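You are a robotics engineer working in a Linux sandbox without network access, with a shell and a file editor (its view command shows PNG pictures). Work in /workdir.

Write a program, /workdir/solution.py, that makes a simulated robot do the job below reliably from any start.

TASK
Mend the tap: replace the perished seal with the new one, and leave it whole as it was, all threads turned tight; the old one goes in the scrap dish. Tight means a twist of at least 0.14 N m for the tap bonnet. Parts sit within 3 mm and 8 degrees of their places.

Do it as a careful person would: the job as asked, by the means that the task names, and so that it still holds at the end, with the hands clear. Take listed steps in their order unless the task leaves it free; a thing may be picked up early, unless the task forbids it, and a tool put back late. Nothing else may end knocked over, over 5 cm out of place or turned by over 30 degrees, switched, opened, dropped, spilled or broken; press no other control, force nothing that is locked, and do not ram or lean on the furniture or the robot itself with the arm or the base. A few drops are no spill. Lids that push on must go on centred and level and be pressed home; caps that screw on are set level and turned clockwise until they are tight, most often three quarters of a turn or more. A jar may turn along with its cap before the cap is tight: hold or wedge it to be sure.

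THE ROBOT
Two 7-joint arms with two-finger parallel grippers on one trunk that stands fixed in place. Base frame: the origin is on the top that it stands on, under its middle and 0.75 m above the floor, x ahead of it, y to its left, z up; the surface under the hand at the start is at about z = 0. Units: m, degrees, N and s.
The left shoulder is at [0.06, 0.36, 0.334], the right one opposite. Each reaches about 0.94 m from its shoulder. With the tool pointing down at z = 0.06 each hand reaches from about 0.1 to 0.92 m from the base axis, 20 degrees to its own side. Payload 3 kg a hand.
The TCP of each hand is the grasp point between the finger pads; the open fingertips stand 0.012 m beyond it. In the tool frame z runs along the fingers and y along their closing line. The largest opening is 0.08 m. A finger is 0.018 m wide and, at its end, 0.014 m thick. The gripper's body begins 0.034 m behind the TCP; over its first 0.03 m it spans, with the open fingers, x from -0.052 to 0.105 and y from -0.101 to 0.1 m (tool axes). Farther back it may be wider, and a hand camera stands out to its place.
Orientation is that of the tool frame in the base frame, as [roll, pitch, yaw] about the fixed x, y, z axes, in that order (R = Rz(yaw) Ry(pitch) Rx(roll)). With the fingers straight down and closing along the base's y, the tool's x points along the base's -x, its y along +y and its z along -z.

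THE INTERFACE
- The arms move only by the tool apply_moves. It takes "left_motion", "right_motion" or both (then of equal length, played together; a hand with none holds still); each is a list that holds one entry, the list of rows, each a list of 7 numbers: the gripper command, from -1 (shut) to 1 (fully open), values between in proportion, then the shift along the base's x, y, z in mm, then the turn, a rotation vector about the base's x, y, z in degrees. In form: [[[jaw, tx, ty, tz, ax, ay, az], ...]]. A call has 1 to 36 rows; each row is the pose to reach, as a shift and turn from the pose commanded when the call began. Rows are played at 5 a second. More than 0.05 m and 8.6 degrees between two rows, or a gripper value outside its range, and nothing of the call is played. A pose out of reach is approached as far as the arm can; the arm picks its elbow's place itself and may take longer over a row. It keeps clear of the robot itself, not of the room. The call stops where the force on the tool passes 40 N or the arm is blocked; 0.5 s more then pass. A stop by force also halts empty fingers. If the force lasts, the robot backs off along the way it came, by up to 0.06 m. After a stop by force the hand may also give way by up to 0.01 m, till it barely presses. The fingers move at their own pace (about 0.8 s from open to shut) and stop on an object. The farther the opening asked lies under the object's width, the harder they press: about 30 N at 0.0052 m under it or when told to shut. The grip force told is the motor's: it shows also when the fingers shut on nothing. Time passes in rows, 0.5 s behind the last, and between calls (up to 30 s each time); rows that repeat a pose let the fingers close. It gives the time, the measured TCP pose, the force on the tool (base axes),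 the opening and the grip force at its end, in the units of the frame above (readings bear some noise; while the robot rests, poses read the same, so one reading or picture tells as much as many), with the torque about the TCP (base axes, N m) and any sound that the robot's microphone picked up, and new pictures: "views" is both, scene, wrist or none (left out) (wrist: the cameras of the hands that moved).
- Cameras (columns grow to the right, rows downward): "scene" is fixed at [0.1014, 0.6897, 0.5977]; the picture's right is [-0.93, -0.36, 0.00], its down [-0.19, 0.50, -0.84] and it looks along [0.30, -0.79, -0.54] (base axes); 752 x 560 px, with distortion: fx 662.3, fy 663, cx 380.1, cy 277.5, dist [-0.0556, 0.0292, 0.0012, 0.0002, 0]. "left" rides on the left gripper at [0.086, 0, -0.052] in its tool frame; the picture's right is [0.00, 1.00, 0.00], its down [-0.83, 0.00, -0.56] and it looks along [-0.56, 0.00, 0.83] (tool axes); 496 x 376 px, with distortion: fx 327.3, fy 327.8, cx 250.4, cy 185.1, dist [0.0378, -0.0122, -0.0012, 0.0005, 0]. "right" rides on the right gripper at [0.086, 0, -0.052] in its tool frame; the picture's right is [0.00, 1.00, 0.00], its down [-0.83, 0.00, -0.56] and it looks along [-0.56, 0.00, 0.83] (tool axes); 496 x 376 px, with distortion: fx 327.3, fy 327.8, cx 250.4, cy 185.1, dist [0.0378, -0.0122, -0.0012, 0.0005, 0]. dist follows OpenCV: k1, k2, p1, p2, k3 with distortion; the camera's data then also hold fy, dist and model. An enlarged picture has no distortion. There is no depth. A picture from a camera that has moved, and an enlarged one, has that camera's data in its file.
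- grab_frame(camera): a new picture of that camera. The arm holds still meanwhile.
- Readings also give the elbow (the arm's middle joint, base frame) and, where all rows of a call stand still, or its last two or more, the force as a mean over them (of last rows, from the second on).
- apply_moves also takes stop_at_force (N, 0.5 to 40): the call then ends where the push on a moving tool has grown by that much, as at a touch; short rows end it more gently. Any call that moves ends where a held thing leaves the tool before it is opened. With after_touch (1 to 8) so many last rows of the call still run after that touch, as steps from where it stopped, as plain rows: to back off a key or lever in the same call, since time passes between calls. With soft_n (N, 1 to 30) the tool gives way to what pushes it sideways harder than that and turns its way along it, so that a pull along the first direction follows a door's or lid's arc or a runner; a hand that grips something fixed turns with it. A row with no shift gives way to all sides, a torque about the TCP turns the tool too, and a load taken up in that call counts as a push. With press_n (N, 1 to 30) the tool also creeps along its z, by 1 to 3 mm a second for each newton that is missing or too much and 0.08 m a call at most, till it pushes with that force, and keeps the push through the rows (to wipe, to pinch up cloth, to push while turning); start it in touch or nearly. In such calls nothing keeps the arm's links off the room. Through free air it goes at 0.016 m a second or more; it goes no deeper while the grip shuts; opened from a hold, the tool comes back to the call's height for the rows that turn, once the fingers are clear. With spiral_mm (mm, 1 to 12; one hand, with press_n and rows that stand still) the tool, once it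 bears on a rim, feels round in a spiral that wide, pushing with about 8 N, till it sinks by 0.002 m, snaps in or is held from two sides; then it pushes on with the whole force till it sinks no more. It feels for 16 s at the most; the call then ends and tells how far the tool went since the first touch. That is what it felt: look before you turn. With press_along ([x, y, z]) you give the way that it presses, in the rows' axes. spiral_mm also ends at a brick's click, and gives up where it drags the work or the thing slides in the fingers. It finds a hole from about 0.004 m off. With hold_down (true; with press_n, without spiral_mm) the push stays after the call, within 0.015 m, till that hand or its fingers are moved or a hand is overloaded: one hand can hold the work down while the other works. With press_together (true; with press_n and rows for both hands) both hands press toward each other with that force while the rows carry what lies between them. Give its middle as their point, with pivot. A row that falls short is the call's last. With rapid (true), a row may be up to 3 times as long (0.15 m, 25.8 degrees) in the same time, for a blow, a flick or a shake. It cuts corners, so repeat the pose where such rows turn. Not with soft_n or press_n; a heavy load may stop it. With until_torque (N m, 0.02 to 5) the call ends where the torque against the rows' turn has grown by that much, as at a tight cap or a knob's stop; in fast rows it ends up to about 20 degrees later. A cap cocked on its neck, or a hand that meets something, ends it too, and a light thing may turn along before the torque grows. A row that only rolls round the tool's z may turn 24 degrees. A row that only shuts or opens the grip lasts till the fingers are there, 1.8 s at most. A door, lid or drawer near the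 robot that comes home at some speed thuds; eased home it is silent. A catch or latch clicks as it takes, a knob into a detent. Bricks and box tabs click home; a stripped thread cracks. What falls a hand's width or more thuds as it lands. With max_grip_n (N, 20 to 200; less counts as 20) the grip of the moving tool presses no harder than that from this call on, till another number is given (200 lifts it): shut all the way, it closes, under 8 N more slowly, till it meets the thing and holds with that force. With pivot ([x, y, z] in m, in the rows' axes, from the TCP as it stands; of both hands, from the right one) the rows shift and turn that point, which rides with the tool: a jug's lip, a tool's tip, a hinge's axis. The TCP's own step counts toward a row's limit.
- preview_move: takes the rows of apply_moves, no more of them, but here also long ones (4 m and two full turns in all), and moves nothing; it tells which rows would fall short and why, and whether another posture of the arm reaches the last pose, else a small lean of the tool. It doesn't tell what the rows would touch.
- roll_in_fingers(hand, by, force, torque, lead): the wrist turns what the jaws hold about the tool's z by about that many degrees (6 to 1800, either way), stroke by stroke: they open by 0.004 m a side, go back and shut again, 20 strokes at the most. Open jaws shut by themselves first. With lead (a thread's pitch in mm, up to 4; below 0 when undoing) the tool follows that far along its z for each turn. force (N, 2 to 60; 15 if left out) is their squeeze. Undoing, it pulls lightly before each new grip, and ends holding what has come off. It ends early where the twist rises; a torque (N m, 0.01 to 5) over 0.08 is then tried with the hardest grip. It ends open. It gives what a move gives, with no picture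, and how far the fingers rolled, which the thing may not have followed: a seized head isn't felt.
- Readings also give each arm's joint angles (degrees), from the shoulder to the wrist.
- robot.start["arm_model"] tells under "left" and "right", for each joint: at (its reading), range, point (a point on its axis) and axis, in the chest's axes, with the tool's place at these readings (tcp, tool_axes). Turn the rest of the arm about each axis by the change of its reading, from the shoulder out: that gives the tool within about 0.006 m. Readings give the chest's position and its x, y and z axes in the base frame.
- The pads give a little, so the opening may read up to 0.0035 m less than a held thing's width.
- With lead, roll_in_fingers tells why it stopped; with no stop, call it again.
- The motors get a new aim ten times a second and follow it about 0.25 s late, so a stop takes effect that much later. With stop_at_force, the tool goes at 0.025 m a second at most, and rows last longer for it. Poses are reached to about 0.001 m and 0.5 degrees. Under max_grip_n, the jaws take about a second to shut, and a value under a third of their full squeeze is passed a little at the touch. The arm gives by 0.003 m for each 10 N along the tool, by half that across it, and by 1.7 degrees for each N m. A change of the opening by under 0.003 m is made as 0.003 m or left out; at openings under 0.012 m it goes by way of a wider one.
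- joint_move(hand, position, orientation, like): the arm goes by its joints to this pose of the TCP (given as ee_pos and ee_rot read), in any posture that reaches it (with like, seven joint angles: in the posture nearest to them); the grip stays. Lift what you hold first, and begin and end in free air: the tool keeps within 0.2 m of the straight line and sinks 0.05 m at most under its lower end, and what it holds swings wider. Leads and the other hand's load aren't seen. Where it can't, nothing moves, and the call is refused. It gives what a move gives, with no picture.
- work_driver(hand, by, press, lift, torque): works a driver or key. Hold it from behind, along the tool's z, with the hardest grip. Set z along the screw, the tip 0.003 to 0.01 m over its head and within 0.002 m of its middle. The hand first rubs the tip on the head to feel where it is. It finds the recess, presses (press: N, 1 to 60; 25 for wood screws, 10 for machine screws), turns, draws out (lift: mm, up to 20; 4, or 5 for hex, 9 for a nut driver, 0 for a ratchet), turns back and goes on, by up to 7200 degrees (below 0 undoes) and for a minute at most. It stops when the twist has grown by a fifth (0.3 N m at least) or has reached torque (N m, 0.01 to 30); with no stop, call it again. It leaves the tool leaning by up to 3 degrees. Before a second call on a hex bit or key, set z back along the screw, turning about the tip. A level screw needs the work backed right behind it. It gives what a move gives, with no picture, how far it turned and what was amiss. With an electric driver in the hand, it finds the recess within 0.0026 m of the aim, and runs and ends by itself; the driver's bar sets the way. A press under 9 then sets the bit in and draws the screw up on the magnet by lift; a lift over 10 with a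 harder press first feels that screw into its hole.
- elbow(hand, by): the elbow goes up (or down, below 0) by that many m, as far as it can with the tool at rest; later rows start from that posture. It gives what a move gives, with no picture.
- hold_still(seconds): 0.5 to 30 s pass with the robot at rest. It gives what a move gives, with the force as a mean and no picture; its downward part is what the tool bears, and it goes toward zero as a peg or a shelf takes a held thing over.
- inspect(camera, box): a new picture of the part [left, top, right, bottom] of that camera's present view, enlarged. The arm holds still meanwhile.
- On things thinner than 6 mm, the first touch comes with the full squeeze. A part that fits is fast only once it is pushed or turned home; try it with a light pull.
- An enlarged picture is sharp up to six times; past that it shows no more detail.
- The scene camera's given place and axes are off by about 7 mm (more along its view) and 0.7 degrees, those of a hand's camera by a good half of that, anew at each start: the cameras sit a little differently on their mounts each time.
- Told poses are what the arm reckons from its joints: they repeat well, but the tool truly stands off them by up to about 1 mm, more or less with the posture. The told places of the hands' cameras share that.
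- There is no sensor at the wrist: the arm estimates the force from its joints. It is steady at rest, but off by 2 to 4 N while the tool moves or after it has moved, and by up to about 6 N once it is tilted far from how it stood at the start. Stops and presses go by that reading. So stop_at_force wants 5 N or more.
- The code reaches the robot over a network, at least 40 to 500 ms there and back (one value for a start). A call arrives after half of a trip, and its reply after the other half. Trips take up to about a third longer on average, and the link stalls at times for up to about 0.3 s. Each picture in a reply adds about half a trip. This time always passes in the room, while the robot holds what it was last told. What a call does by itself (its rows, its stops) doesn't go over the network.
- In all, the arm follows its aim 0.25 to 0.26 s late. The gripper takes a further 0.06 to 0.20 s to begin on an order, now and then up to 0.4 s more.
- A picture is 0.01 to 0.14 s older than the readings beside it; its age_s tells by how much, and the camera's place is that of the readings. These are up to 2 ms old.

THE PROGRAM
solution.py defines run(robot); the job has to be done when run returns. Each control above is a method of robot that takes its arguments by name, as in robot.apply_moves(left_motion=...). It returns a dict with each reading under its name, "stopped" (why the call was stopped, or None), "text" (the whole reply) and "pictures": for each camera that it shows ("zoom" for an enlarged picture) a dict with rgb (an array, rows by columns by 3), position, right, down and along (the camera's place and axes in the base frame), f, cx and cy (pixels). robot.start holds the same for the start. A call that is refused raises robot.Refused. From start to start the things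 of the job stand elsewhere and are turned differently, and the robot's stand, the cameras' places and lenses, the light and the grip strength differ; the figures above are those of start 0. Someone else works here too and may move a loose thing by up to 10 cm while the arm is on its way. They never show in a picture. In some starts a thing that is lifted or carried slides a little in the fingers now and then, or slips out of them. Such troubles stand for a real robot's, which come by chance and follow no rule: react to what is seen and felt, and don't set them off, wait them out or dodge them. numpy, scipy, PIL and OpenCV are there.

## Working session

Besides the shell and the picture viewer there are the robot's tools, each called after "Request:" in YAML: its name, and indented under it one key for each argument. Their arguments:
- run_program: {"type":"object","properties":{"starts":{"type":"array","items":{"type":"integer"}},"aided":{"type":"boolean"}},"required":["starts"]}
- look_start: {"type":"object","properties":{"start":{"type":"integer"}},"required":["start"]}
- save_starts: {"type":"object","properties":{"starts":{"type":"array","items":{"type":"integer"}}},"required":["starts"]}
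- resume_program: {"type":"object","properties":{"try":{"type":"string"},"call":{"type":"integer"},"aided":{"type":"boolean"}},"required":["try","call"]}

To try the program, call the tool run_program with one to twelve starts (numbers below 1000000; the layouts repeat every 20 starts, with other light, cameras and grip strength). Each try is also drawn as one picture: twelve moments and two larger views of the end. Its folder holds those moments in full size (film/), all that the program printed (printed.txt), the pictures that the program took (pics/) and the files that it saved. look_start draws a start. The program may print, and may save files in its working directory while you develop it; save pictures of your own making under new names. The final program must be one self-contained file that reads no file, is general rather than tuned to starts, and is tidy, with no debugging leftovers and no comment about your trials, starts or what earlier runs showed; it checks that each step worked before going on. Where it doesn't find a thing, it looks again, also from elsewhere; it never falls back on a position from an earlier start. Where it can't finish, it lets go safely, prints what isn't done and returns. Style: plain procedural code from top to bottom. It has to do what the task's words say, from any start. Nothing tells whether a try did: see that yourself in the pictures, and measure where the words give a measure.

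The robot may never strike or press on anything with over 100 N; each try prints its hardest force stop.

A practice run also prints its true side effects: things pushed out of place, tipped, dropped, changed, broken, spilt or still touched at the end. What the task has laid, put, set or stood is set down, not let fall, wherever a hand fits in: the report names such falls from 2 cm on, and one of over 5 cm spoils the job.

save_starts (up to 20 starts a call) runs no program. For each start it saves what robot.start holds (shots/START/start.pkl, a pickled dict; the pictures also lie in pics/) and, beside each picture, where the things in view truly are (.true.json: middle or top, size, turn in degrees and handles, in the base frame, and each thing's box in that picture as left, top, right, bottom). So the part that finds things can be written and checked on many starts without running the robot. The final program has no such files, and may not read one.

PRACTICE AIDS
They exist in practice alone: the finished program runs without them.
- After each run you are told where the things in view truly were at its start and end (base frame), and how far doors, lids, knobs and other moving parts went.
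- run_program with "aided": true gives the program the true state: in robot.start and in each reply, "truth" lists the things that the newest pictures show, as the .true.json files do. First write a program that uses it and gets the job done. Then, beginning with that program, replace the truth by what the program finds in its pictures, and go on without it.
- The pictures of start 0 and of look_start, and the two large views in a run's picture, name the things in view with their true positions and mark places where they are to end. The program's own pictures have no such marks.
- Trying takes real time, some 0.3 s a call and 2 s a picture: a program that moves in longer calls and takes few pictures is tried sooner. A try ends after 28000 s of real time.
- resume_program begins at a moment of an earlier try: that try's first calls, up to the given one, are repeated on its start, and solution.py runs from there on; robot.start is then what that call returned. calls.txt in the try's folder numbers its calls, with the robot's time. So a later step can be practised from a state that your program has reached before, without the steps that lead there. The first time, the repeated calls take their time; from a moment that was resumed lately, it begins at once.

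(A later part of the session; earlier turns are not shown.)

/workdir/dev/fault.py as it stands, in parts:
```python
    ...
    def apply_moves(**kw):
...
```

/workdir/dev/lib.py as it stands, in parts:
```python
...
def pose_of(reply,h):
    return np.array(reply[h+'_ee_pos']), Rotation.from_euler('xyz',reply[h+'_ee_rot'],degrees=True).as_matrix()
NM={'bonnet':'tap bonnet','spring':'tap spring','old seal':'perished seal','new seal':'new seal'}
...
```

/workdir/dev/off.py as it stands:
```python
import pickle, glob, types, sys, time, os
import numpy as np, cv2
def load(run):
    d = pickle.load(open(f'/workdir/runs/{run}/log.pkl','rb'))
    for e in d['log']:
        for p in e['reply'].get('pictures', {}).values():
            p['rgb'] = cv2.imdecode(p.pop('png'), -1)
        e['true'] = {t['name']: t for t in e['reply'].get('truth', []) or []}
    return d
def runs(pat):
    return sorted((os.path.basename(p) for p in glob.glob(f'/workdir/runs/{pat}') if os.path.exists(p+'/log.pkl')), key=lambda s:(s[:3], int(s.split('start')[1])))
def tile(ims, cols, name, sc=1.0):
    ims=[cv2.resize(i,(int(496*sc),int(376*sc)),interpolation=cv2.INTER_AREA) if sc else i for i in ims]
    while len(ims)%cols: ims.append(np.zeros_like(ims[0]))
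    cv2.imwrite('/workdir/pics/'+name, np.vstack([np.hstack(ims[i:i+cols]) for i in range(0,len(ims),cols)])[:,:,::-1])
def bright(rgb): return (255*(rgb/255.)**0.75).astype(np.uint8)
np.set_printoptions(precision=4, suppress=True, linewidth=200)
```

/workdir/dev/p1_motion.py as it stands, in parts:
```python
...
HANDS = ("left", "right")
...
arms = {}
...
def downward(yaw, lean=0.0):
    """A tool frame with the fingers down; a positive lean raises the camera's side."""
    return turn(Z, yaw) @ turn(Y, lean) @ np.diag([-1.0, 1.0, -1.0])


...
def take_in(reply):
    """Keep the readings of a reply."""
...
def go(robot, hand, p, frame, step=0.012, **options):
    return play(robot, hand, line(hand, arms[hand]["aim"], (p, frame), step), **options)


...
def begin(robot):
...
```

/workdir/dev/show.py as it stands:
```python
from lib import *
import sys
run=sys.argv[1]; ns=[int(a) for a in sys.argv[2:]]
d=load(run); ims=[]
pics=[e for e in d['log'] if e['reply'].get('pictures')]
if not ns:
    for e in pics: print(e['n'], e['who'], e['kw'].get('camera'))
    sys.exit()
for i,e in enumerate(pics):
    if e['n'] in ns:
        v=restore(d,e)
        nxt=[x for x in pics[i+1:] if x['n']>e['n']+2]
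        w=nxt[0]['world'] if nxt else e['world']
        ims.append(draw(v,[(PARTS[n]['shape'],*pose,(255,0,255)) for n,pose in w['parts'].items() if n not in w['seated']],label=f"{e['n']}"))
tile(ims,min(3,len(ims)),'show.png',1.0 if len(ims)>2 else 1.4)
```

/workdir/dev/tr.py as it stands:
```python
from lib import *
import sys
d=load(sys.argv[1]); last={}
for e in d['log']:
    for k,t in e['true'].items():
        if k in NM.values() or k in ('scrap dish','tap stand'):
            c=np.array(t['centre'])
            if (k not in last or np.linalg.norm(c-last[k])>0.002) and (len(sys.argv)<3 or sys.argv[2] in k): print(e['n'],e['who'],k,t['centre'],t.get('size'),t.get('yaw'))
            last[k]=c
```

View /workdir/pics/show.png

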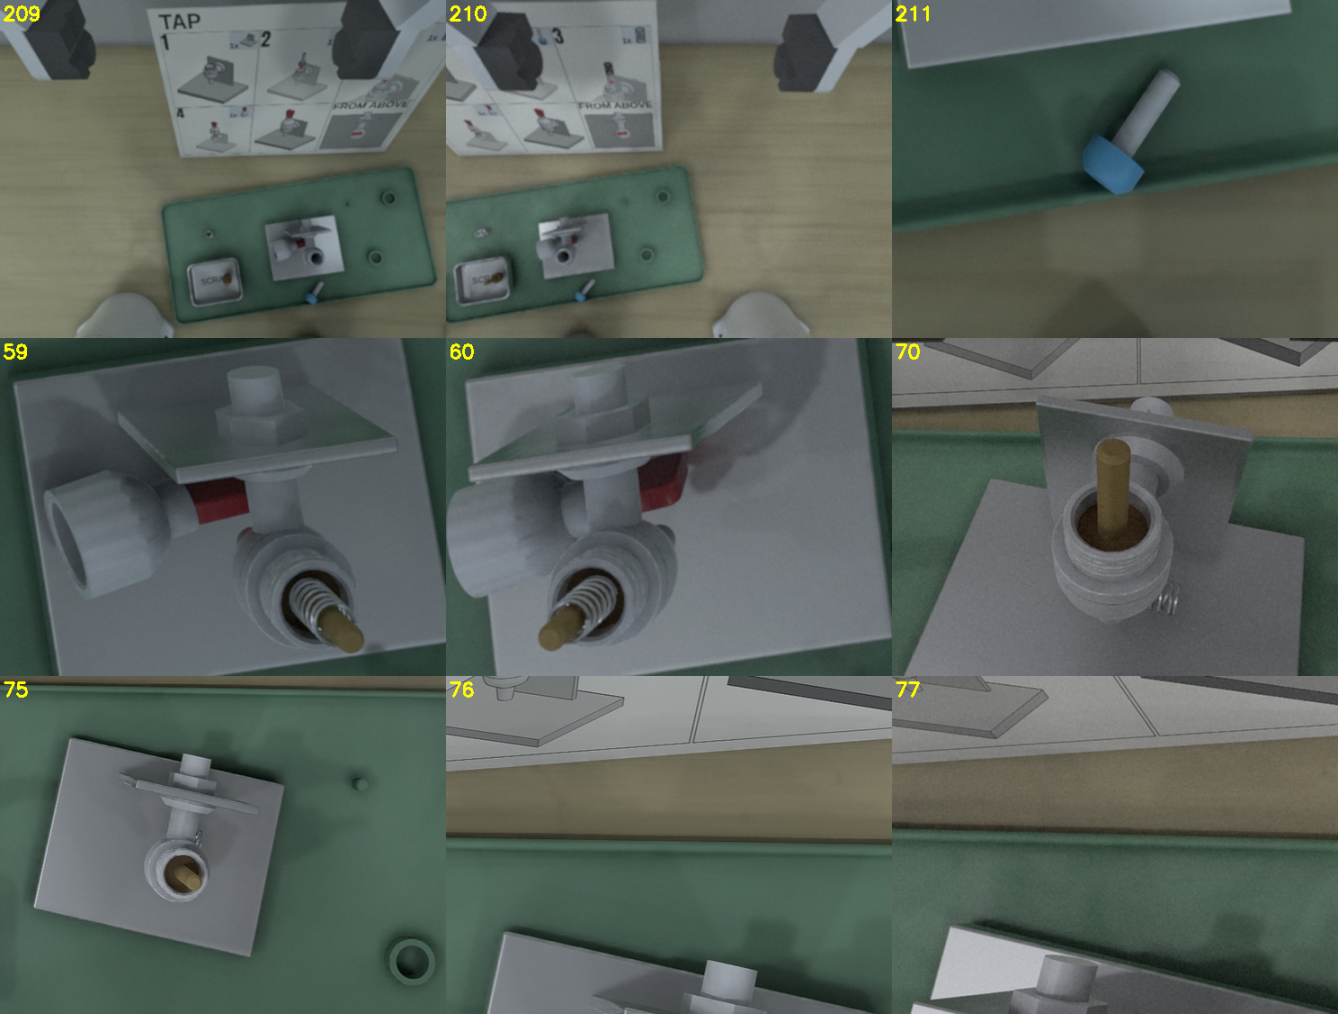

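```bash
cd /workdir/dev; export OMP_NUM_THREADS=1 OPENBLAS_NUM_THREADS=1; rm ../pics/show.png; python tr.py 030_start31 spring; python tr.py 030_start23 spring;  python show.py 030_start23 136 158 177
```

```text
57 bring/look_at/zoom tap spring [0.313, 0.09, 0.098] [0.014, 0.014, 0.022] -103.0
61 bring/pick/shift/go tap spring [0.314, 0.089, 0.158] [0.014, 0.014, 0.022] -103.0
62 bring/put/travel tap spring [0.308, -0.069, 0.061] [0.014, 0.014, 0.022] -103.0
64 bring/put/set_down/go tap spring [0.308, -0.069, 0.028] [0.014, 0.014, 0.022] -103.0
65 bring/put/set_down/go tap spring [0.308, -0.069, 0.016] [0.014, 0.014, 0.022] -103.0
101 bring/pick/travel tap spring [0.278, -0.113, 0.016] [0.014, 0.014, 0.022] -132.0
102 bring/pick/go tap spring [0.262, -0.135, 0.016] [0.014, 0.014, 0.022] -131.0
122 bring/pick/shift/go tap spring [0.261, -0.135, 0.076] [0.014, 0.014, 0.022] -132.0
123 bring/put/travel tap spring [0.314, 0.09, 0.179] [0.014, 0.014, 0.022] -132.0
125 bring/put/insert/go tap spring [0.313, 0.09, 0.14] [0.014, 0.014, 0.022] -132.0
126 bring/put/insert/go tap spring [0.313, 0.091, 0.098] [0.014, 0.014, 0.022] -132.0
57 bring/look_at/zoom tap spring [0.227, 0.005, 0.098] [0.014, 0.014, 0.022] -99.0
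61 bring/pick/shift/go tap spring [0.227, 0.005, 0.158] [0.014, 0.014, 0.022] -99.0
62 bring/put/travel tap spring [0.168, 0.13, 0.012] [0.014, 0.014, 0.022] 162.0
110 bring/pick/shift/go tap spring [0.168, 0.129, 0.072] [0.014, 0.014, 0.022] 157.0
111 bring/put/travel tap spring [0.296, 0.244, 0.055] [0.014, 0.014, 0.022] -53.0
113 bring/put/set_down/go tap spring [0.296, 0.244, 0.023] [0.014, 0.014, 0.022] -53.0
114 bring/put/set_down/go tap spring [0.296, 0.244, 0.012] [0.014, 0.014, 0.022] -52.0
115 bring/put/set_down/release/jaws tap spring [0.291, 0.25, 0.012] [0.014, 0.014, 0.022] -50.0
133 bring/pick/shift/go tap spring [0.316, 0.271, 0.062] [0.014, 0.014, 0.022] -50.0
134 bring/put/travel tap spring [0.35, 0.0, 0.258] [0.014, 0.014, 0.022] 57.0
135 bring/put/travel tap spring [0.259, -0.127, 0.062] [0.014, 0.014, 0.022] -20.0
137 bring/put/set_down/go tap spring [0.247, -0.119, 0.012] [0.014, 0.014, 0.022] 55.0
155 bring/pick/shift/go tap spring [0.267, -0.135, 0.067] [0.014, 0.014, 0.022] 44.0
156 bring/put/travel tap spring [0.348, -0.007, 0.25] [0.014, 0.014, 0.022] -61.0
157 bring/put/travel tap spring [0.26, -0.128, 0.062] [0.014, 0.014, 0.022] -99.0
159 bring/put/set_down/go tap spring [0.26, -0.135, 0.016] [0.014, 0.014, 0.022] -99.0
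181 bring/pick/shift/go tap spring [0.261, -0.134, 0.076] [0.014, 0.014, 0.022] -97.0
182 bring/put/travel tap spring [0.226, 0.005, 0.179] [0.014, 0.014, 0.022] -97.0
184 bring/put/insert/go tap spring [0.227, 0.005, 0.139] [0.014, 0.014, 0.022] -97.0
185 bring/put/insert/go tap spring [0.227, 0.005, 0.098] [0.014, 0.014, 0.022] -96.0
```

View /workdir/pics/show.png

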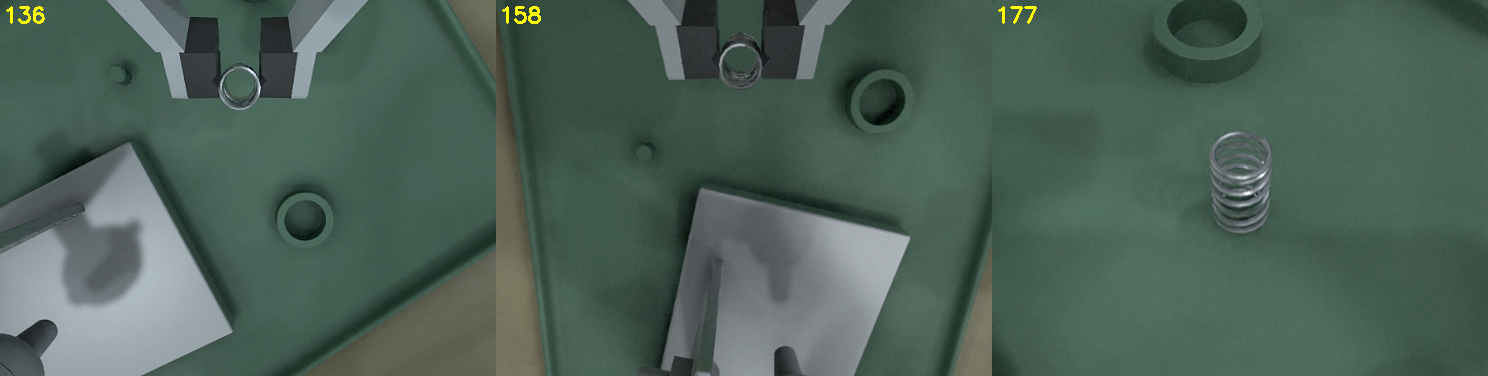

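```bash
cd /workdir; cat > solution.py <<'E'
import numpy as np
def show(r):
    print({k:r[k] for k in r if k.startswith('right_') and 'elbow' not in k}, r['stopped'])
    print([ (t['name'],t['centre'],t.get('yaw'),{k:v for k,v in t.items() if k not in ('name','centre','yaw','size','box')}) for t in r.get('truth',[]) if t['name'] in ('tap bonnet','tap spring','new seal','tap stand')])
def run(robot):
    r=robot.start; print(list(r.keys())); print(r['text'][:400]); show(r)
    r=robot.inspect(camera='right',box=[150,60,350,210])
    r=robot.apply_moves(right_motion=[[[-1,0,0,-1.0*i,0,0,0] for i in range(1,20)]],stop_at_force=8,views='both'); show(r); print(r['text'][:300])
    r=robot.inspect(camera='right',box=[150,60,350,210])
E
```

```text
(no output)
```

Request:
resume_program:
  try: "029_start23"
  call: 124
  aided: true

```text
start 23: the program ran to its end; ended at 255 s after 3 calls; force stops 0; side effects: tap bonnet is still touched; picture: runs/031_start23/film.png
truly, at the start (base frame, m): tap stand middle [0.234, 0.003, 0.049], turned -99.0 degrees; new seal middle [0.156, -0.141, 0.028], turned -98.0 degrees; tap bonnet middle [0.227, 0.004, 0.117], turned -99.0 degrees; tap scrap top [0.192, 0.2, 0.009], turned -89.0 degrees; tap leaflet middle [0.523, 0.041, 0.133], turned -89.0 degrees; tap kit tray middle [0.241, 0.031, 0.007], turned -89.0 degrees
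truly, at the end (base frame, m): tap stand middle [0.234, 0.004, 0.049], turned -99.0 degrees; tap bonnet middle [0.227, 0.005, 0.123], turned -98.0 degrees; perished seal middle [0.19, 0.199, 0.032], turned -39.0 degrees; tap scrap top [0.192, 0.2, 0.009], turned -89.0 degrees; tap kit tray middle [0.241, 0.031, 0.007], turned -89.0 degrees; scrap dish middle [0.192, 0.2, 0.016], turned -89.0 degrees; tap leaflet middle [0.523, 0.041, 0.133], turned -89.0 degrees
['stopped', 'text', 'time', 'left_ee_pos', 'left_ee_rot', 'left_ft_force', 'left_wrist_torque', 'left_opening', 'left_grasp_force', 'left_joint angles', 'left_elbow', 'right_ee_pos', 'right_ee_rot', 'right_ft_force', 'right_wrist_torque', 'right_opening', 'right_grasp_force', 'right_joint angles', 'right_elbow', "right joints allow a turn about the tool's z of", 'chest position', 'chest axes', 'stopped in row 20 (right hand)', 'truth', 'pictures', 'arm_model']
time: 253.7
left_ee_pos: [0.4201, 0.47, 0.4202]
left_ee_rot: [179.9, 0.0, 180.0]
left_ft_force: [0.3, -0.3, -1.7]
left_wrist_torque: [0.01, 0.03, 0.13]
left_opening: 0.0595
left_grasp_force: 0.1
left_joint angles: [8.8, -35.9, -20.6, 137.4, -12.3, 76.9, -5.3]
left_elbow: [-0.0571, 0.4072, 0.635]
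right_ee_pos: [0.2269, 0.0049, 0.1666]
right_ee_rot: [179.9, -0.1, -98.6]
right_ft_force: [0.4, -0.8, 1
{'right_ee_pos': [0.2269, 0.0049, 0.1666], 'right_ee_rot': [179.9, -0.1, -98.6], 'right_ft_force': [0.4, -0.8, 1.7], 'right_wrist_torque': [0.14, -0.14, 0.18], 'right_opening': 0.0079, 'right_grasp_force': 30.4, 'right_joint angles': [4.7, -15.0, 64.5, 154.6, 24.5, 34.5, -33.5]} stopped in row 20 (right hand): the force on the tool changed by as much as was asked; the commanded pose now lies on the row's line, as far along as the tool got
[('tap stand', [0.234, 0.004, 0.049], -99.0, {'tilt': 0, 'foot_top_z': [0.005, 0.093]}), ('new seal', [0.226, 0.005, 0.098], -97.0, {'tilt': 0, 'foot_top_z': [0.075, 0.121]}), ('tap bonnet', [0.227, 0.005, 0.123], -98.0, {'tilt': 0, 'foot_top_z': [0.087, 0.159]})]
{'right_ee_pos': [0.2269, 0.0049, 0.1666], 'right_ee_rot': [179.9, -0.1, -98.6], 'right_ft_force': [0.3, -1.3, 1.6], 'right_wrist_torque': [0.14, -0.12, 0.17], 'right_opening': 0.0079, 'right_grasp_force': 30.4, 'right_joint angles': [4.7, -14.9, 64.5, 154.6, 24.4, 34.6, -33.5]} stopped in row 4 (right hand): the force on the tool changed by as much as was asked; the commanded pose now lies on the row's line, as far along as the tool got
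[('tap stand', [0.234, 0.004, 0.049], -99.0, {'tilt': 0, 'foot_top_z': [0.005, 0.093]}), ('tap bonnet', [0.227, 0.005, 0.123], -98.0, {'tilt': 0, 'foot_top_z': [0.087, 0.159]})]
time: 255.0
left_ee_pos: [0.4201, 0.47, 0.4202]
left_ee_rot: [179.9, 0.0, 180.0]
left_ft_force: [0.3, -0.3, -1.8]
left_wrist_torque: [0.02, 0.04, 0.13]
left_opening: 0.0595
left_grasp_force: 0.0
left_joint angles: [8.8, -35.9, -20.6, 137.4, -12.3, 76.9, -5.3]
left_elbow: [-0.0571, 0.4072, 0.635]
rig
```

```bash
cd /workdir/dev; export OMP_NUM_THREADS=1 OPENBLAS_NUM_THREADS=1; cat > slides.py <<'E'
from lib import *
import sys, pickle
tot=0
for r in runs(sys.argv[1]):
    d=pickle.load(open(f'/workdir/runs/{r}/log.pkl','rb')); last={}; out=[]; carries=0
    for e in d['log']:
        rp=e['reply']
        if 'left_ee_pos' not in rp or 'arms' not in e: continue
        T={t['name']:t for t in rp.get('truth',[]) or []}
        for h in HANDS:
            p,f=pose_of(rp,h)
            if rp[h+'_grasp_force']<10: 
                for k in list(last):
                    if k[0]==h: del last[k]
                continue
            for k in NM.values():
                if k in T:
                    c=(np.array(T[k]['centre'])-p)@f
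                    if (h,k) in last:
                        dd=c-last[h,k]
                        if np.linalg.norm(dd)>0.0028 and 'screw' not in e['who']: out.append((e['n'],e['who'].replace('bring/','').replace('/apply_moves',''),k,np.round(dd*1000).astype(int).tolist(),'tilt',T[k].get('tilt'),'OUT' if rp[h+'_opening']<0.003 else ''))
                        last[h,k]=c
                    elif np.linalg.norm(c)<0.03 and rp[h+'_opening']>0.003: last[h,k]=c; carries+=1
    out=[o for o in out if not ('pick/shift' in o[1] and abs(o[3][2]-60)<3)]
    if out: print(r,out)
    tot+=1
print(tot,'runs')
E
python slides.py "0*" 2>&1 | sed "s/'//g" | cut -c1-420
```

```text
007_start5 [(48, transfer/lift/go, perished seal, [0, 0, 60], tilt, 0, ), (50, transfer/put/travel, perished seal, [195, 0, -83], tilt, 0, ), (67, transfer/put/travel, perished seal, [18, 15, 172], tilt, 100, OUT)]
008_start0 [(48, transfer/lift/go, perished seal, [0, 0, 60], tilt, 0, ), (50, transfer/put/travel, perished seal, [158, 92, -84], tilt, 0, )]
008_start1 [(48, transfer/lift/go, perished seal, [0, 0, 60], tilt, 0, ), (50, transfer/put/travel, perished seal, [183, 22, -83], tilt, 0, )]
008_start2 [(48, transfer/lift/go, perished seal, [0, 0, 59], tilt, 0, ), (50, transfer/put/travel, perished seal, [153, -80, -82], tilt, 0, )]
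008_start3 [(48, transfer/lift/go, perished seal, [0, 0, 60], tilt, 0, ), (50, transfer/put/travel, perished seal, [116, 98, -82], tilt, 0, ), (53, transfer/put/go, tap spring, [0, 0, 42], tilt, 0, OUT), (55, transfer/put/check, perished seal, [0, -1, -18], tilt, 0, OUT)]
008_start4 [(48, transfer/lift/go, perished seal, [0, 1, 60], tilt, 0, ), (50, transfer/put/travel, perished seal, [156, 35, -82], tilt, 0, )]
008_start6 [(48, transfer/lift/go, perished seal, [0, 0, 60], tilt, 0, ), (50, transfer/put/travel, tap spring, [40, -15, 167], tilt, 90, OUT), (50, transfer/put/travel, perished seal, [71, -65, 32], tilt, 0, OUT)]
008_start7 [(48, transfer/lift/go, perished seal, [0, 0, 60], tilt, 0, ), (50, transfer/put/travel, perished seal, [171, 25, -82], tilt, 0, )]
008_start8 [(48, transfer/lift/go, perished seal, [-1, 0, 60], tilt, 0, ), (50, transfer/put/travel, perished seal, [-44, -190, -83], tilt, 0, )]
008_start9 [(48, transfer/lift/go, perished seal, [0, 0, 59], tilt, 0, ), (50, transfer/put/travel, perished seal, [209, 40, -83], tilt, 0, ), (53, transfer/put/go, tap spring, [-2, -1, 39], tilt, 0, OUT), (55, transfer/put/check, perished seal, [-1, -1, -20], tilt, 0, OUT)]
008_start13 [(48, transfer/lift/go, perished seal, [0, 0, 60], tilt, 0, ), (50, transfer/put/travel, perished seal, [122, 75, -82], tilt, 0, )]
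008_start16 [(48, transfer/lift/go, perished seal, [0, -1, 61], tilt, 0, ), (50, transfer/put/travel, perished seal, [169, -7, -83], tilt, 0, )]
008_start18 [(48, transfer/lift/go, perished seal, [0, -1, 60], tilt, 0, ), (50, transfer/put/travel, perished seal, [129, 52, -82], tilt, 0, )]
010_start0 [(59, transfer/lift/go, perished seal, [0, 0, 60], tilt, 0, ), (61, transfer/lift/side_look/go, perished seal, [0, -1, 162], tilt, 0, ), (62, transfer/lift/side_look/go, perished seal, [80, -138, 0], tilt, 0, )]
011_start0 [(43, toss/go, perished seal, [0, 1, 113], tilt, 0, ), (44, toss/travel, perished seal, [-61, -11, -94], tilt, 0, )]
011_start1 [(43, toss/go, perished seal, [-1, 0, 113], tilt, 0, ), (44, toss/travel, perished seal, [-74, 11, -90], tilt, 0, )]
011_start3 [(43, toss/go, perished seal, [-1, -2, 112], tilt, 0, ), (44, toss/travel, perished seal, [28, -8, -67], tilt, 0, )]
011_start5 [(34, toss/go, tap bonnet, [0, -1, 21], tilt, 1, ), (43, toss/go, perished seal, [0, 0, 112], tilt, 0, ), (44, toss/travel, perished seal, [-24, 66, -110], tilt, 0, )]
011_start7 [(43, toss/go, perished seal, [0, 1, 112], tilt, 0, ), (44, toss/travel, perished seal, [-71, 43, -93], tilt, 0, )]
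011_start10 [(43, toss/go, perished seal, [0, -1, 112], tilt, 0, ), (44, toss/travel, perished seal, [45, -18, -94], tilt, 0, )]
011_start11 [(43, toss/go, perished seal, [0, 0, 112], tilt, 0, ), (44, toss/travel, perished seal, [-14, 11, -49], tilt, 0, ), (45, toss/travel, perished seal, [14, 0, -17], tilt, 0, )]
011_start12 [(43, toss/go, perished seal, [0, 1, 113], tilt, 0, ), (44, toss/travel, perished seal, [50, 15, -66], tilt, 0, )]
011_start14 [(43, toss/go, perished seal, [0, 0, 113], tilt, 0, ), (44, toss/travel, perished seal, [-7, 37, -61], tilt, 0, ), (61, toss/go, tap bonnet, [-1, 3, 175], tilt, 106, ), (62, toss/travel, tap bonnet, [-70, 42, -92], tilt, 106, )]
011_start15 [(43, toss/go, perished seal, [0, 1, 111], tilt, 0, ), (44, toss/travel, perished seal, [37, -12, -64], tilt, 0, )]
011_start17 [(43, toss/go, perished seal, [0, 0, 113], tilt, 0, ), (44, toss/travel, perished seal, [45, -10, -72], tilt, 0, )]
011_start19 [(43, toss/go, perished seal, [0, -1, 113], tilt, 0, ), (44, toss/travel, perished seal, [8, -57, -59], tilt, 0, )]
013_start0 [(62, put/travel, perished seal, [84, -125, -97], tilt, 0, ), (64, put/set_down/go, perished seal, [0, 0, -33], tilt, 0, ), (65, put/set_down/go, perished seal, [-1, 0, -13], tilt, 0, )]
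013_start2 [(62, put/travel, perished seal, [-91, 81, -98], tilt, 0, ), (64, put/set_down/go, perished seal, [0, 0, -32], tilt, 0, ), (65, put/set_down/go, perished seal, [0, -1, -12], tilt, 0, )]
013_start3 [(62, put/travel, perished seal, [107, -62, -98], tilt, 0, ), (64, put/set_down/go, perished seal, [0, 1, -33], tilt, 0, ), (65, put/set_down/go, perished seal, [0, 0, -11], tilt, 0, )]
013_start4 [(62, put/travel, perished seal, [-161, -76, -97], tilt, 0, ), (64, put/set_down/go, perished seal, [0, 0, -33], tilt, 0, ), (65, put/set_down/go, perished seal, [0, 0, -12], tilt, 0, )]
015_start4 [(5, shift/go, new seal, [0, 1, 79], tilt, 0, ), (7, go, new seal, [2, 1, -34], tilt, 0, ), (8, go, new seal, [0, 0, -5], tilt, 0, ), (9, go, new seal, [0, -1, -11], tilt, 1, ), (10, , new seal, [-1, 1, -31], tilt, 2, ), (11, shift/go, new seal, [-4, 3, 77], tilt, 0, ), (13, go, new seal, [7, -6, -29], tilt, 0, ), (14, go, new seal, [1, 0, -5], tilt, 0, ), (15, go, new seal, [0, 0, -9], tilt, 1, ), (16, , 
017_start1 [(62, put/travel, perished seal, [99, 87, -97], tilt, 0, ), (64, put/set_down/go, perished seal, [1, -1, -32], tilt, 0, ), (65, put/set_down/go, perished seal, [0, 1, -12], tilt, 0, )]
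017_start5 [(62, put/travel, perished seal, [-142, -32, -97], tilt, 0, ), (64, put/set_down/go, perished seal, [0, 0, -33], tilt, 0, ), (65, put/set_down/go, perished seal, [0, 0, -12], tilt, 0, )]
017_start6 [(62, put/travel, perished seal, [-127, -1, -97], tilt, 0, ), (64, put/set_down/go, perished seal, [0, 0, -33], tilt, 0, ), (65, put/set_down/go, perished seal, [0, 0, -11], tilt, 0, )]
017_start7 [(62, put/travel, perished seal, [-159, 57, -97], tilt, 0, ), (64, put/set_down/go, perished seal, [0, 0, -33], tilt, 0, ), (65, put/set_down/go, perished seal, [0, 0, -12], tilt, 0, )]
017_start8 [(62, put/travel, perished seal, [-163, 35, -97], tilt, 0, ), (64, put/set_down/go, perished seal, [0, 0, -33], tilt, 0, ), (65, put/set_down/go, perished seal, [0, 0, -12], tilt, 0, )]
017_start9 [(62, put/travel, perished seal, [-134, -78, -97], tilt, 0, ), (64, put/set_down/go, perished seal, [-1, 1, -33], tilt, 0, ), (65, put/set_down/go, perished seal, [1, 0, -12], tilt, 0, )]
017_start10 [(62, put/travel, perished seal, [96, 93, -97], tilt, 0, ), (64, put/set_down/go, perished seal, [0, 0, -34], tilt, 0, ), (65, put/set_down/go, perished seal, [-1, 0, -11], tilt, 0, )]
017_start11 [(62, put/travel, perished seal, [-157, -4, -98], tilt, 0, ), (64, put/set_down/go, perished seal, [-1, 0, -33], tilt, 0, ), (65, put/set_down/go, perished seal, [0, -1, -12], tilt, 0, )]
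017_start12 [(62, put/travel, perished seal, [-157, 18, -97], tilt, 0, ), (64, put/set_down/go, perished seal, [0, 0, -33], tilt, 0, ), (65, put/set_down/go, perished seal, [0, 0, -12], tilt, 0, )]
017_start13 [(62, put/travel, perished seal, [142, 90, -97], tilt, 0, ), (64, put/set_down/go, perished seal, [0, 0, -33], tilt, 0, ), (65, put/set_down/go, perished seal, [0, 0, -12], tilt, 0, )]
017_start14 [(63, put/travel, perished seal, [136, 98, -98], tilt, 0, ), (65, put/set_down/go, perished seal, [0, 1, -32], tilt, 0, ), (66, put/set_down/go, perished seal, [0, 0, -12], tilt, 0, )]
017_start15 [(62, put/travel, perished seal, [-164, -62, -96], tilt, 0, ), (64, put/set_down/go, perished seal, [0, 0, -33], tilt, 0, ), (65, put/set_down/go, perished seal, [0, 0, -12], tilt, 0, )]
022_start17 [(67, put/travel, perished seal, [14, 217, -96], tilt, 0, ), (69, put/set_down/go, perished seal, [-1, 0, -34], tilt, 0, ), (70, put/set_down/go, perished seal, [0, 0, -12], tilt, 0, )]
022_start18 [(64, put/travel, perished seal, [86, -151, -97], tilt, 0, ), (66, put/set_down/go, perished seal, [1, 1, -33], tilt, 0, ), (67, put/set_down/go, perished seal, [-1, 0, -12], tilt, 0, )]
022_start19 [(64, put/travel, perished seal, [-136, -42, -97], tilt, 0, ), (66, put/set_down/go, perished seal, [0, 0, -33], tilt, 0, ), (67, put/set_down/go, perished seal, [0, 0, -12], tilt, 0, )]
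026_start2 [(87, put/travel, perished seal, [-68, 101, -98], tilt, 0, ), (89, put/set_down/go, perished seal, [0, 0, -33], tilt, 0, ), (90, put/set_down/go, perished seal, [0, 0, -12], tilt, 0, )]
026_start5 [(48, pick/shift/go, tap bonnet, [0, 1, 19], tilt, 1, ), (49, put/travel, tap bonnet, [24, 2, -5], tilt, 41, )]
026_start6 [(67, put/travel, perished seal, [-127, -17, -97], tilt, 0, ), (69, put/set_down/go, perished seal, [-1, -1, -33], tilt, 0, ), (70, put/set_down/go, perished seal, [0, 0, -10], tilt, 0, )]
026_start7 [(100, put/travel, perished seal, [-56, -159, -97], tilt, 0, ), (102, put/set_down/go, perished seal, [1, 0, -33], tilt, 0, ), (103, put/set_down/go, perished seal, [0, 0, -12], tilt, 0, )]
026_start17 [(77, put/travel, perished seal, [12, 217, -99], tilt, 0, ), (79, put/set_down/go, perished seal, [0, 0, -32], tilt, 0, ), (80, put/set_down/go, perished seal, [0, 0, -13], tilt, 0, )]
028_start8 [(68, put/put/travel, perished seal, [114, -115, -97], tilt, 0, ), (70, put/put/set_down/go, perished seal, [-1, 0, -33], tilt, 0, ), (71, put/put/set_down/go, perished seal, [0, 0, -12], tilt, 0, ), (203, pick/shift/go, tap bonnet, [0, -1, 21], tilt, 1, )]
028_start9 [(82, put/travel, perished seal, [-134, 129, -156], tilt, 0, )]
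028_start10 [(64, put/put/travel, perished seal, [69, 114, -96], tilt, 0, ), (66, put/put/set_down/go, perished seal, [0, 0, -33], tilt, 0, ), (67, put/put/set_down/go, perished seal, [1, 0, -12], tilt, 0, )]
028_start11 [(64, put/travel, perished seal, [-82, 16, -70], tilt, 0, )]
028_start12 [(64, put/travel, perished seal, [-87, 20, -78], tilt, 0, )]
028_start13 [(83, put/put/travel, perished seal, [155, -112, -97], tilt, 0, ), (85, put/put/set_down/go, perished seal, [0, 0, -33], tilt, 0, ), (86, put/put/set_down/go, perished seal, [0, 1, -13], tilt, 0, )]
030_start23 [(62, put/travel, tap spring, [-19, 1, 114], tilt, 90, OUT), (62, put/travel, perished seal, [88, -88, -31], tilt, 0, OUT), (137, put/set_down/go, tap spring, [-1, 0, 22], tilt, 90, OUT), (159, put/set_down/go, tap spring, [-19, 0, 7], tilt, 0, OUT)]
030_start31 [(62, put/travel, perished seal, [-154, 36, -98], tilt, 0, ), (64, put/set_down/go, perished seal, [0, 0, -32], tilt, 0, ), (65, put/set_down/go, perished seal, [0, 0, -11], tilt, 0, )]
93 runs
```

```bash
cd /workdir; sed -n 173,177p runs/030_start23/calls.txt; cat dev/p1_motion.py > solution.py; cat >> solution.py <<'E'

def run(robot):
    begin(robot); h='left'; arms[h]['gap']=0.06
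    def say(t): print(t, arms[h]['p'], arms[h]['joints'].round())
    def elbow(by):
        r=take_in(robot.elbow(hand=h, by=by)); say('elbow'); print('   ', r['time'], r[h+'_elbow'], r['stopped'], [l[:200] for l in r['text'].split('\n') if not l.startswith(('left','right','chest','time'))])
    say('start'); print(robot.start['time'], robot.start['left_elbow'])
    go(robot,h,np.array([0.42,0.82,0.35]),downward(0),0.04); say('far')
    try: elbow(0.3)
    except robot.Refused as e: print('refused',e); elbow(0.1)
    elbow(0.1)
    go(robot,h,np.array([0.40,0.58,0.42]),downward(0),0.04); say('rest')
    go(robot,h,np.array([0.3,0.0,0.2]),downward(-30),0.04); say('work')
    go(robot,h,np.array([0.40,0.58,0.42]),downward(0),0.04); say('rest')
    elbow(0.3)
    h='right'; say('start'); elbow(0.3)
    for rest in ([0.40,-0.58,0.42],[0.44,-0.62,0.3]):
      for i in range(2):
        go(robot,h,np.array([0.25,0.1,0.12]),downward(60),0.04); say('work')
        go(robot,h,np.array([0.25,0.1,0.25]),downward(60),0.04)
        go(robot,h,np.array(rest),downward(0),0.04); say('rest')
        go(robot,h,np.array([0.25,0.1,0.25]),downward(60),0.04)
E
sed -i 's/0.25,0.1,0.12/0.25,0.1,0.2/' solution.py
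```

```text
173 441.2 s apply_moves
174 444.8 s apply_moves
175 448.1 s joint_move
176 454.2 s apply_moves
177 454.3 s inspect
```

Request:
resume_program:
  try: "030_start23"
  call: 174
  aided: true

```text
start 23: the program ran to its end; ended at 521 s after 24 calls; force stops 0; side effects: none; picture: runs/032_start23/film.png
truly, at the start (base frame, m): tap stand middle [0.234, 0.003, 0.049], turned -99.0 degrees; new seal middle [0.156, -0.141, 0.028], turned -98.0 degrees; tap bonnet middle [0.227, 0.004, 0.117], turned -99.0 degrees; tap scrap top [0.192, 0.2, 0.009], turned -89.0 degrees; tap leaflet middle [0.523, 0.041, 0.133], turned -89.0 degrees; tap kit tray middle [0.241, 0.031, 0.007], turned -89.0 degrees
truly, at the end (base frame, m): tap stand middle [0.234, 0.004, 0.049], turned -99.0 degrees; tap bonnet middle [0.284, 0.16, 0.041], turned -75.0 degrees; perished seal middle [0.191, 0.199, 0.032], turned 35.0 degrees; tap scrap top [0.192, 0.2, 0.009], turned -89.0 degrees; tap kit tray middle [0.241, 0.031, 0.007], turned -89.0 degrees; scrap dish middle [0.192, 0.2, 0.016], turned -89.0 degrees; tap leaflet middle [0.523, 0.041, 0.133], turned -89.0 degrees
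start [0.4199 0.4697 0.4201] [-104.   83.  131.  131.  -55.  114.   38.]
444.8 [0.0469, 0.6732, 0.427]
far [0.4205 0.82   0.3495] [-116.   80.  111.  102.  -74.  108.  -10.]
elbow [0.42   0.8203 0.3502] [-116.   14.   68.  108.  -14.   67.  -42.]
    450.0 [0.0842, 0.488, 0.633] None []
elbow [0.42   0.8203 0.3503] [-96.   8.  46. 109.  -6.  66. -48.]
    451.3 [0.1091, 0.4661, 0.6389] None []
rest [0.4    0.5802 0.4197] [-83. -38.  39. 132.  24.  80. -54.]
work [0.3003 0.0004 0.2002] [-28. -60.  82. 143.  65.  70. -19.]
rest [0.3995 0.581  0.4194] [-70. -33.  30. 133.  16.  77. -48.]
elbow [0.3996 0.5806 0.4197] [-63. -31.  25. 133.  13.  76. -45.]
    464.1 [0.046, 0.256, 0.6429] None []
start [ 0.4197 -0.4705  0.4202] [-72. -47.  41. 136.  29.  84. -45.]
elbow [ 0.4197 -0.4705  0.4199] [-35. -34.  15. 138.   8.  76. -25.]
    465.7 [-0.0198, -0.2781, 0.6401] None []
work [0.2499 0.1002 0.1994] [-33. -17. 101. 136.  24.  44. -10.]
rest [ 0.4    -0.5799  0.4201] [-34. -28.   1. 134.   1.  74. -34.]
work [0.2508 0.1004 0.2004] [-35. -14. 103. 136.  20.  43.  -7.]
rest [ 0.4    -0.5799  0.4199] [-32. -28.  -1. 134.  -0.  74. -32.]
work [0.2501 0.0998 0.2001] [-35. -13. 103. 136.  19.  42.  -6.]
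rest [ 0.4399 -0.6199  0.3002] [-40. -13.   5. 138.   2.  55. -35.]
work [0.2503 0.1    0.2001] [-37. -12. 104. 136.  17.  42.  -5.]
rest [ 0.4399 -0.6201  0.2999] [-40. -13.   5. 138.   1.  55. -36.]
```

```bash
cd /workdir/dev; python - <<'E'
import pickle, numpy as np, cv2
ims=[]
for s,wall in ((0,.76),(8,.75),(16,.72),(13,.645)):
    P=pickle.load(open(f'/workdir/shots/{s}/start.pkl','rb'))['pictures']['scene']
    im=(255*(P['rgb']/255.)**0.6).astype(np.uint8)[:,:,::-1].copy()
    A=np.array([P['right'],P['down'],P['along']])
    for y in (-2,-1.5,-1.2,-.9,.9,1.2,1.5,2):
        q=(np.array([[wall,y,z] for z in (-.75,0,.4)])-P['position'])@A.T
        if (q[:,2]>.1).all():
            px=(q[:,:2]/q[:,2:]*P['f']+(P['cx'],P['cy'])).astype(int)
            cv2.polylines(im,[px],False,(255,0,255),1); cv2.putText(im,str(y),tuple(np.clip(px[1],15,700).tolist()),0,.5,(0,255,255),1)
    ims.append(im[:330])
cv2.imwrite('../pics/show.png',np.vstack([np.hstack(ims[:2]),np.hstack(ims[2:])]))
E
```

```text
(no output)
```

View /workdir/pics/show.png

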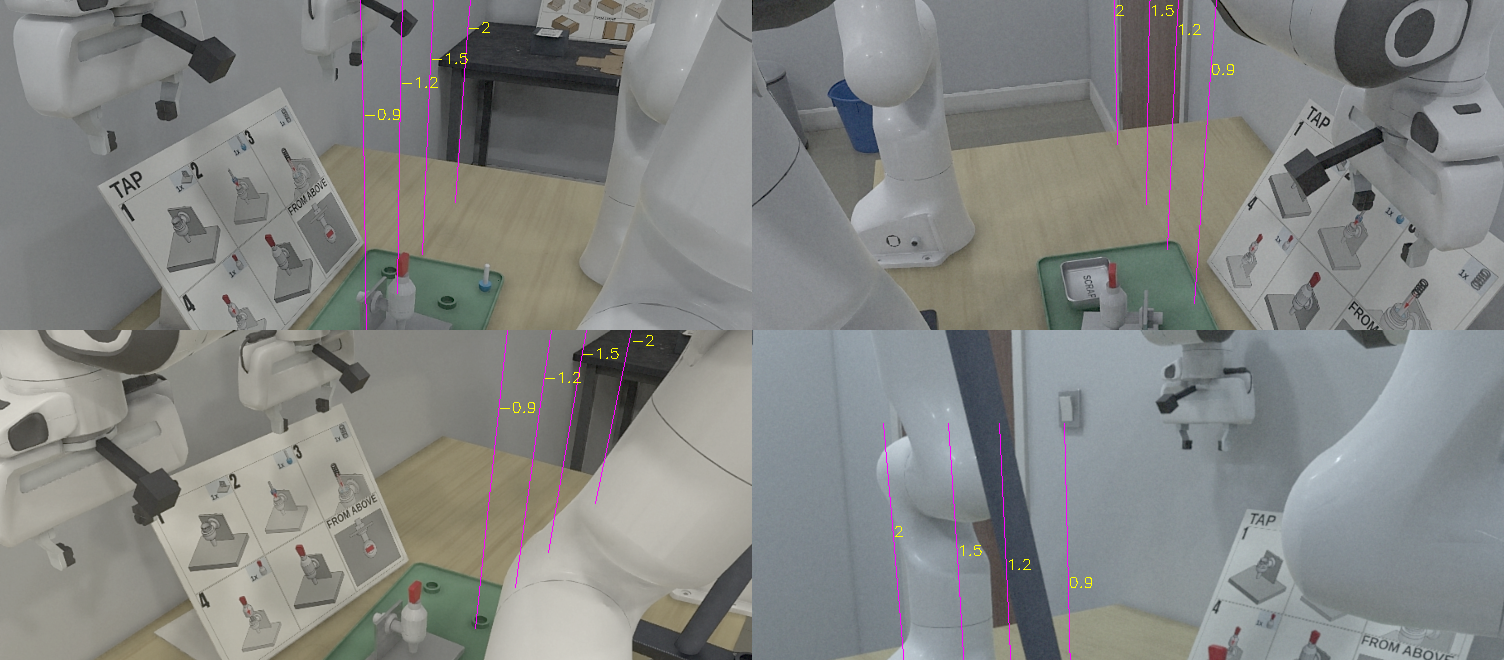

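```bash
cd /workdir; python - <<'E'
import cv2, numpy as np, glob, json
fs=sorted(glob.glob('runs/029_start23/pics/*.png'))
out=[]
for f in fs:
    n=int(f.split('/')[-1][:3])
    j=json.load(open(f[:-4]+'.json'))
    if n>212 and (j['position'][2]<0.3): out.append((n,f))
print(len(out),[n for n,_ in out])
ims=[]
for n,f in out[:20]:
    im=cv2.resize(cv2.imread(f),(330,250),interpolation=cv2.INTER_AREA); im=(255*(im/255.)**.7).astype(np.uint8); cv2.putText(im,str(n),(5,20),0,0.7,(255,0,255),2); ims.append(im)
while len(ims)%5: ims.append(ims[0]*0)
cv2.imwrite('pics/show.png',np.vstack([np.hstack(ims[i:i+5]) for i in range(0,len(ims),5)]))
E
```

```text
30 [213, 215, 253, 260, 267, 269, 276, 280, 296, 303, 309, 311, 318, 324, 327, 333, 339, 342, 359, 365, 372, 374, 381, 387, 389, 396, 402, 404, 411, 417]
```

View /workdir/pics/show.png

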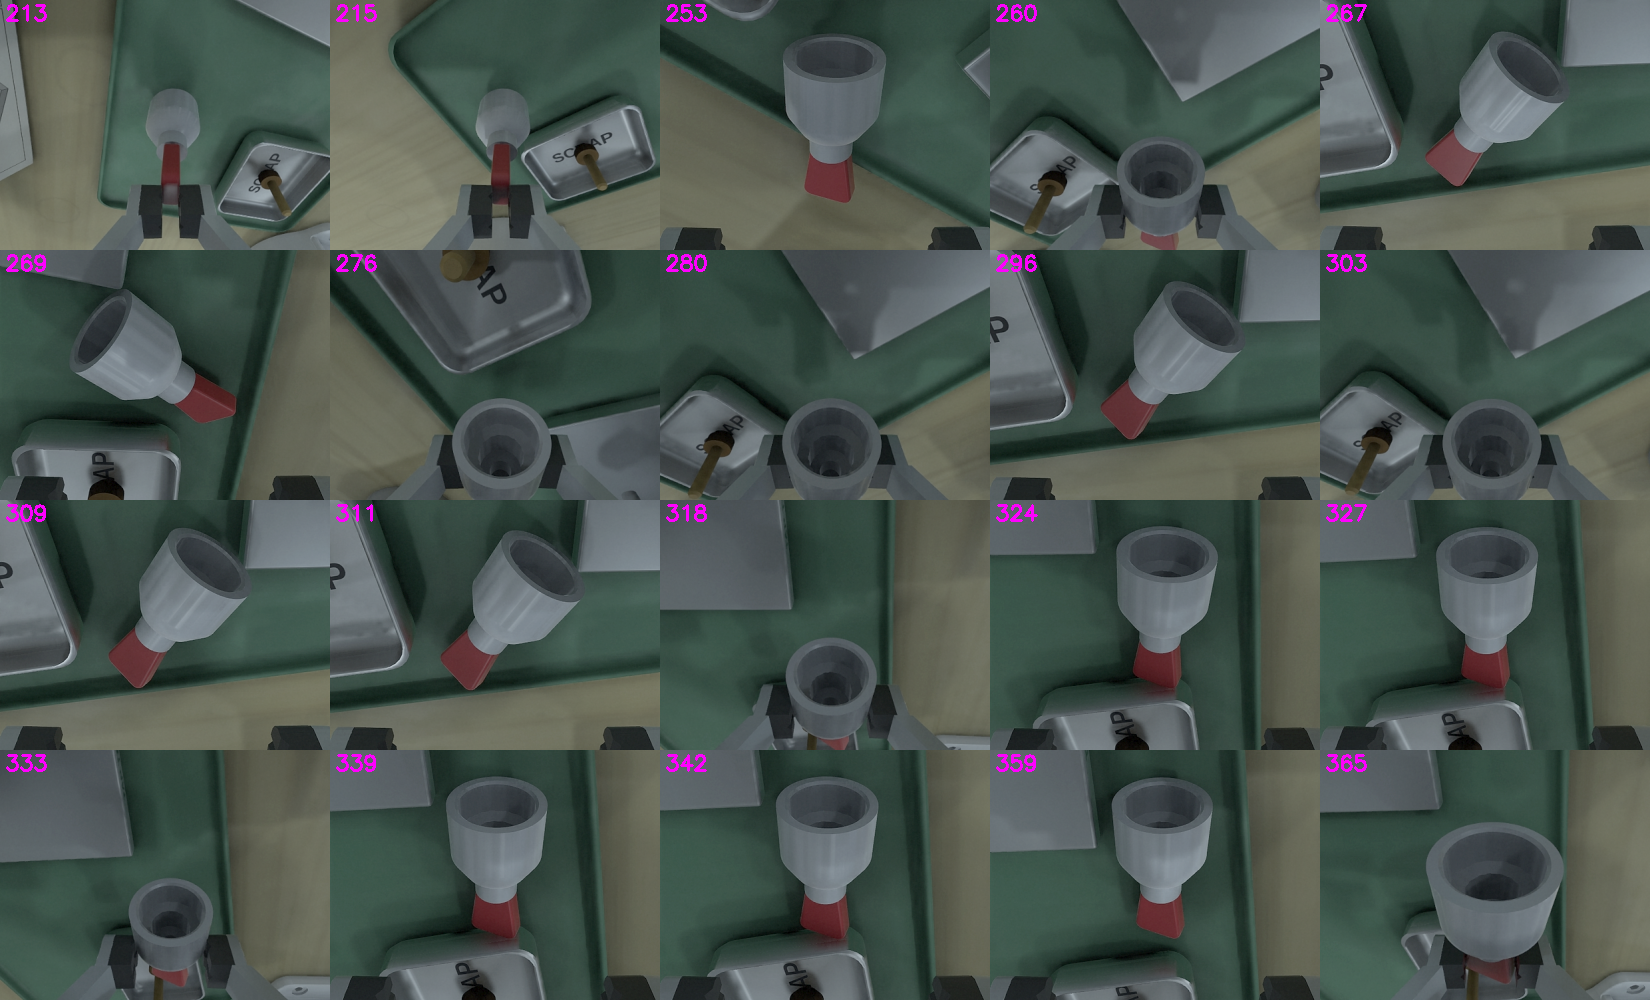

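```bash
cd /workdir/dev; cat t17.py; cat smoke.py; cat fault2.py
```

```text
from lib import *
import copy, sys, collections
rng=np.random.default_rng(int(sys.argv[1])); N=int(sys.argv[2])
if not os.path.exists('/tmp/worlds.pkl'):
    W=[]
    for r in runs('017_*')+runs('013_*'):
        d=load(r)
        es=[e for e in d['log'] if e['world'] and len(e['world']['parts'])==4 and not e['world']['seated']]
        st={k:v for k,v in d['start'].items() if k!='pictures'}
        W.append((r,st,es[0]['world'],es[0]['arms']))
    pickle.dump(W,open('/tmp/worlds.pkl','wb'))
W=pickle.load(open('/tmp/worlds.pkl','rb'))
def case(rng):
    r,st,w,a=W[rng.integers(len(W))]
    setup({'start':st}); world.update(copy.deepcopy(w))
    for h in HANDS: arms[h].update(a[h]); arms[h]['held']=None
    name=rng.choice(['bonnet','spring','bonnet','spring','old seal','new seal'])
    if name in('bonnet','spring'):
        world['seated']={'new seal'}|({'spring'} if name=='bonnet' else set()); set_tap(world['tap'])
    spot=world['parts'][name][0]; tree=cKDTree(obstacles(name))
    while True:
        s=np.clip(rng.uniform(-0.2,1.1),0,1)
        c=world['tap']+s*(spot-world['tap'])+np.r_[rng.normal(0,0.015+0.025*(s<0.2),2),0]
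        f=turn(Z,rng.uniform(0,360))@turn(Y,90 if name=='spring' else 100)@turn(Z,90)
        pts=skin(name,0,f); foot=at_height(c-middle(name,(0,f)),0); pts=pts+foot
        fl=floor_at(pts)
        if np.ptp(fl)>0: continue
        foot[2]=fl[0]-pts[:,2].min()
        if tree.query(skin(name,foot,f))[0].min()>0.004: break
    world['parts'][name]=foot,f
    return r,name,(middle(name,(foot,f))-world['tap'])@world['plate'][1], wrap(heading(f[:,2])-heading(world['plate'][1][:,0]))
if __name__=='__main__':
  res=[]
  for i in range(N):
    r,name,loc,way=case(rng); NOTES.clear(); t=time.time()
    try: plan(name,'dish' if name=='old seal' else 'tap'); o=NOTES[-1][1:]
    except RuntimeError: o=None
    res.append((name,loc,way,o,time.time()-t))
    if o is None or o[2]>9 or o[3]>16: print(r,name,np.round(1000*loc),round(way),o and (o[0],o[1],round(float(o[2]),1),round(float(o[3]),1),o[4]))
  print('none',sum(x[3] is None for x in res),'hard',sum(x[3] is not None and x[3][2]>9 for x in res),'of',N,'time',np.mean([x[4] for x in res]),max(x[4] for x in res))
  print(sorted(collections.Counter(f"{x[0]} {x[3] and x[3][1][0]} {x[3] and x[3][3]>11}" for x in res).items()))
import sys; sys.argv=['',1,1]
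from t17 import *
for r,st,w,a in W[::4]:
    setup({'start':st}); world.update(copy.deepcopy(w))
    for h in HANDS: arms[h].update(a[h]); arms[h]['held']=None
    out=[]
    for name in ('new seal','spring','bonnet'):
        plan(name,'tap'); out.append(NOTES[-1][1:])
    for name,goal in (('old seal','dish'),('spring','tray'),('bonnet','tray')):
        world['seated'].add(name); set_tap(world['tap']); plan(name,goal); out.append(NOTES[-1][1:])
    print(r,[f'{o[0][0]} {o[1][0]} {o[2]:.1f} {o[3]:.1f} {o[4]}' for o in out])

# ======== development only: tip things over on purpose, to try the recovery
FAULT_SEED, FAULT_MAX, FAULT_STEPS = 1, 2, None
_run_f, _put, _bring = _run, put, bring
def _run(spy):
    global put, bring
    rng = np.random.default_rng(int(1e4 * sum(spy.start["left_ee_pos"])) + FAULT_SEED)
    todo = [("bonnet", "tray"), ("spring", "tray"), ("old seal", "dish"), ("new seal", "tap")]
    todo = FAULT_STEPS or [todo[i] for i in rng.permutation(4)[:FAULT_MAX]]
    def put(robot, hand, goal):
        arm = arms[hand]; held = arm["held"]; name = held["name"]
        if (name, goal) not in todo: return _put(robot, hand, goal)
        todo.remove((name, goal))
        _, (p, frame), place = destination(hand, held, goal, obstacles())
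        q = arm["p"] + rng.uniform(0.15, 1.0) * (p - arm["p"]) + rng.normal(0, 0.012, 3)
        pts = obstacles(); yaws = rng.permutation(24) * 15
        for z in (0.07, 0.1, 0.13, 0.17, 0.22):
            ok = [y for y in yaws if strain(hand, pts, at_height(q, z), downward(y, 60), 0.05, 0.01) < 1.2 and cKDTree(pts).query(skin(name, *carried(held, at_height(q, z), downward(y, 60))))[0].min() > 0.015]
            if ok: break
        travel(robot, hand, at_height(q, z), downward(ok[0], 60))
        arm["held"] = None; world["last"][name] = arm["p"]
        jaws(robot, hand, 0.05)
        shift(robot, hand, 0.04 * Z)
        travel(robot, hand, at_height(q, 0.22), downward(ok[0]))
        print("FAULT", name, q.round(3), z)
        raise RuntimeError("dropped")
    _run_f(spy)
```

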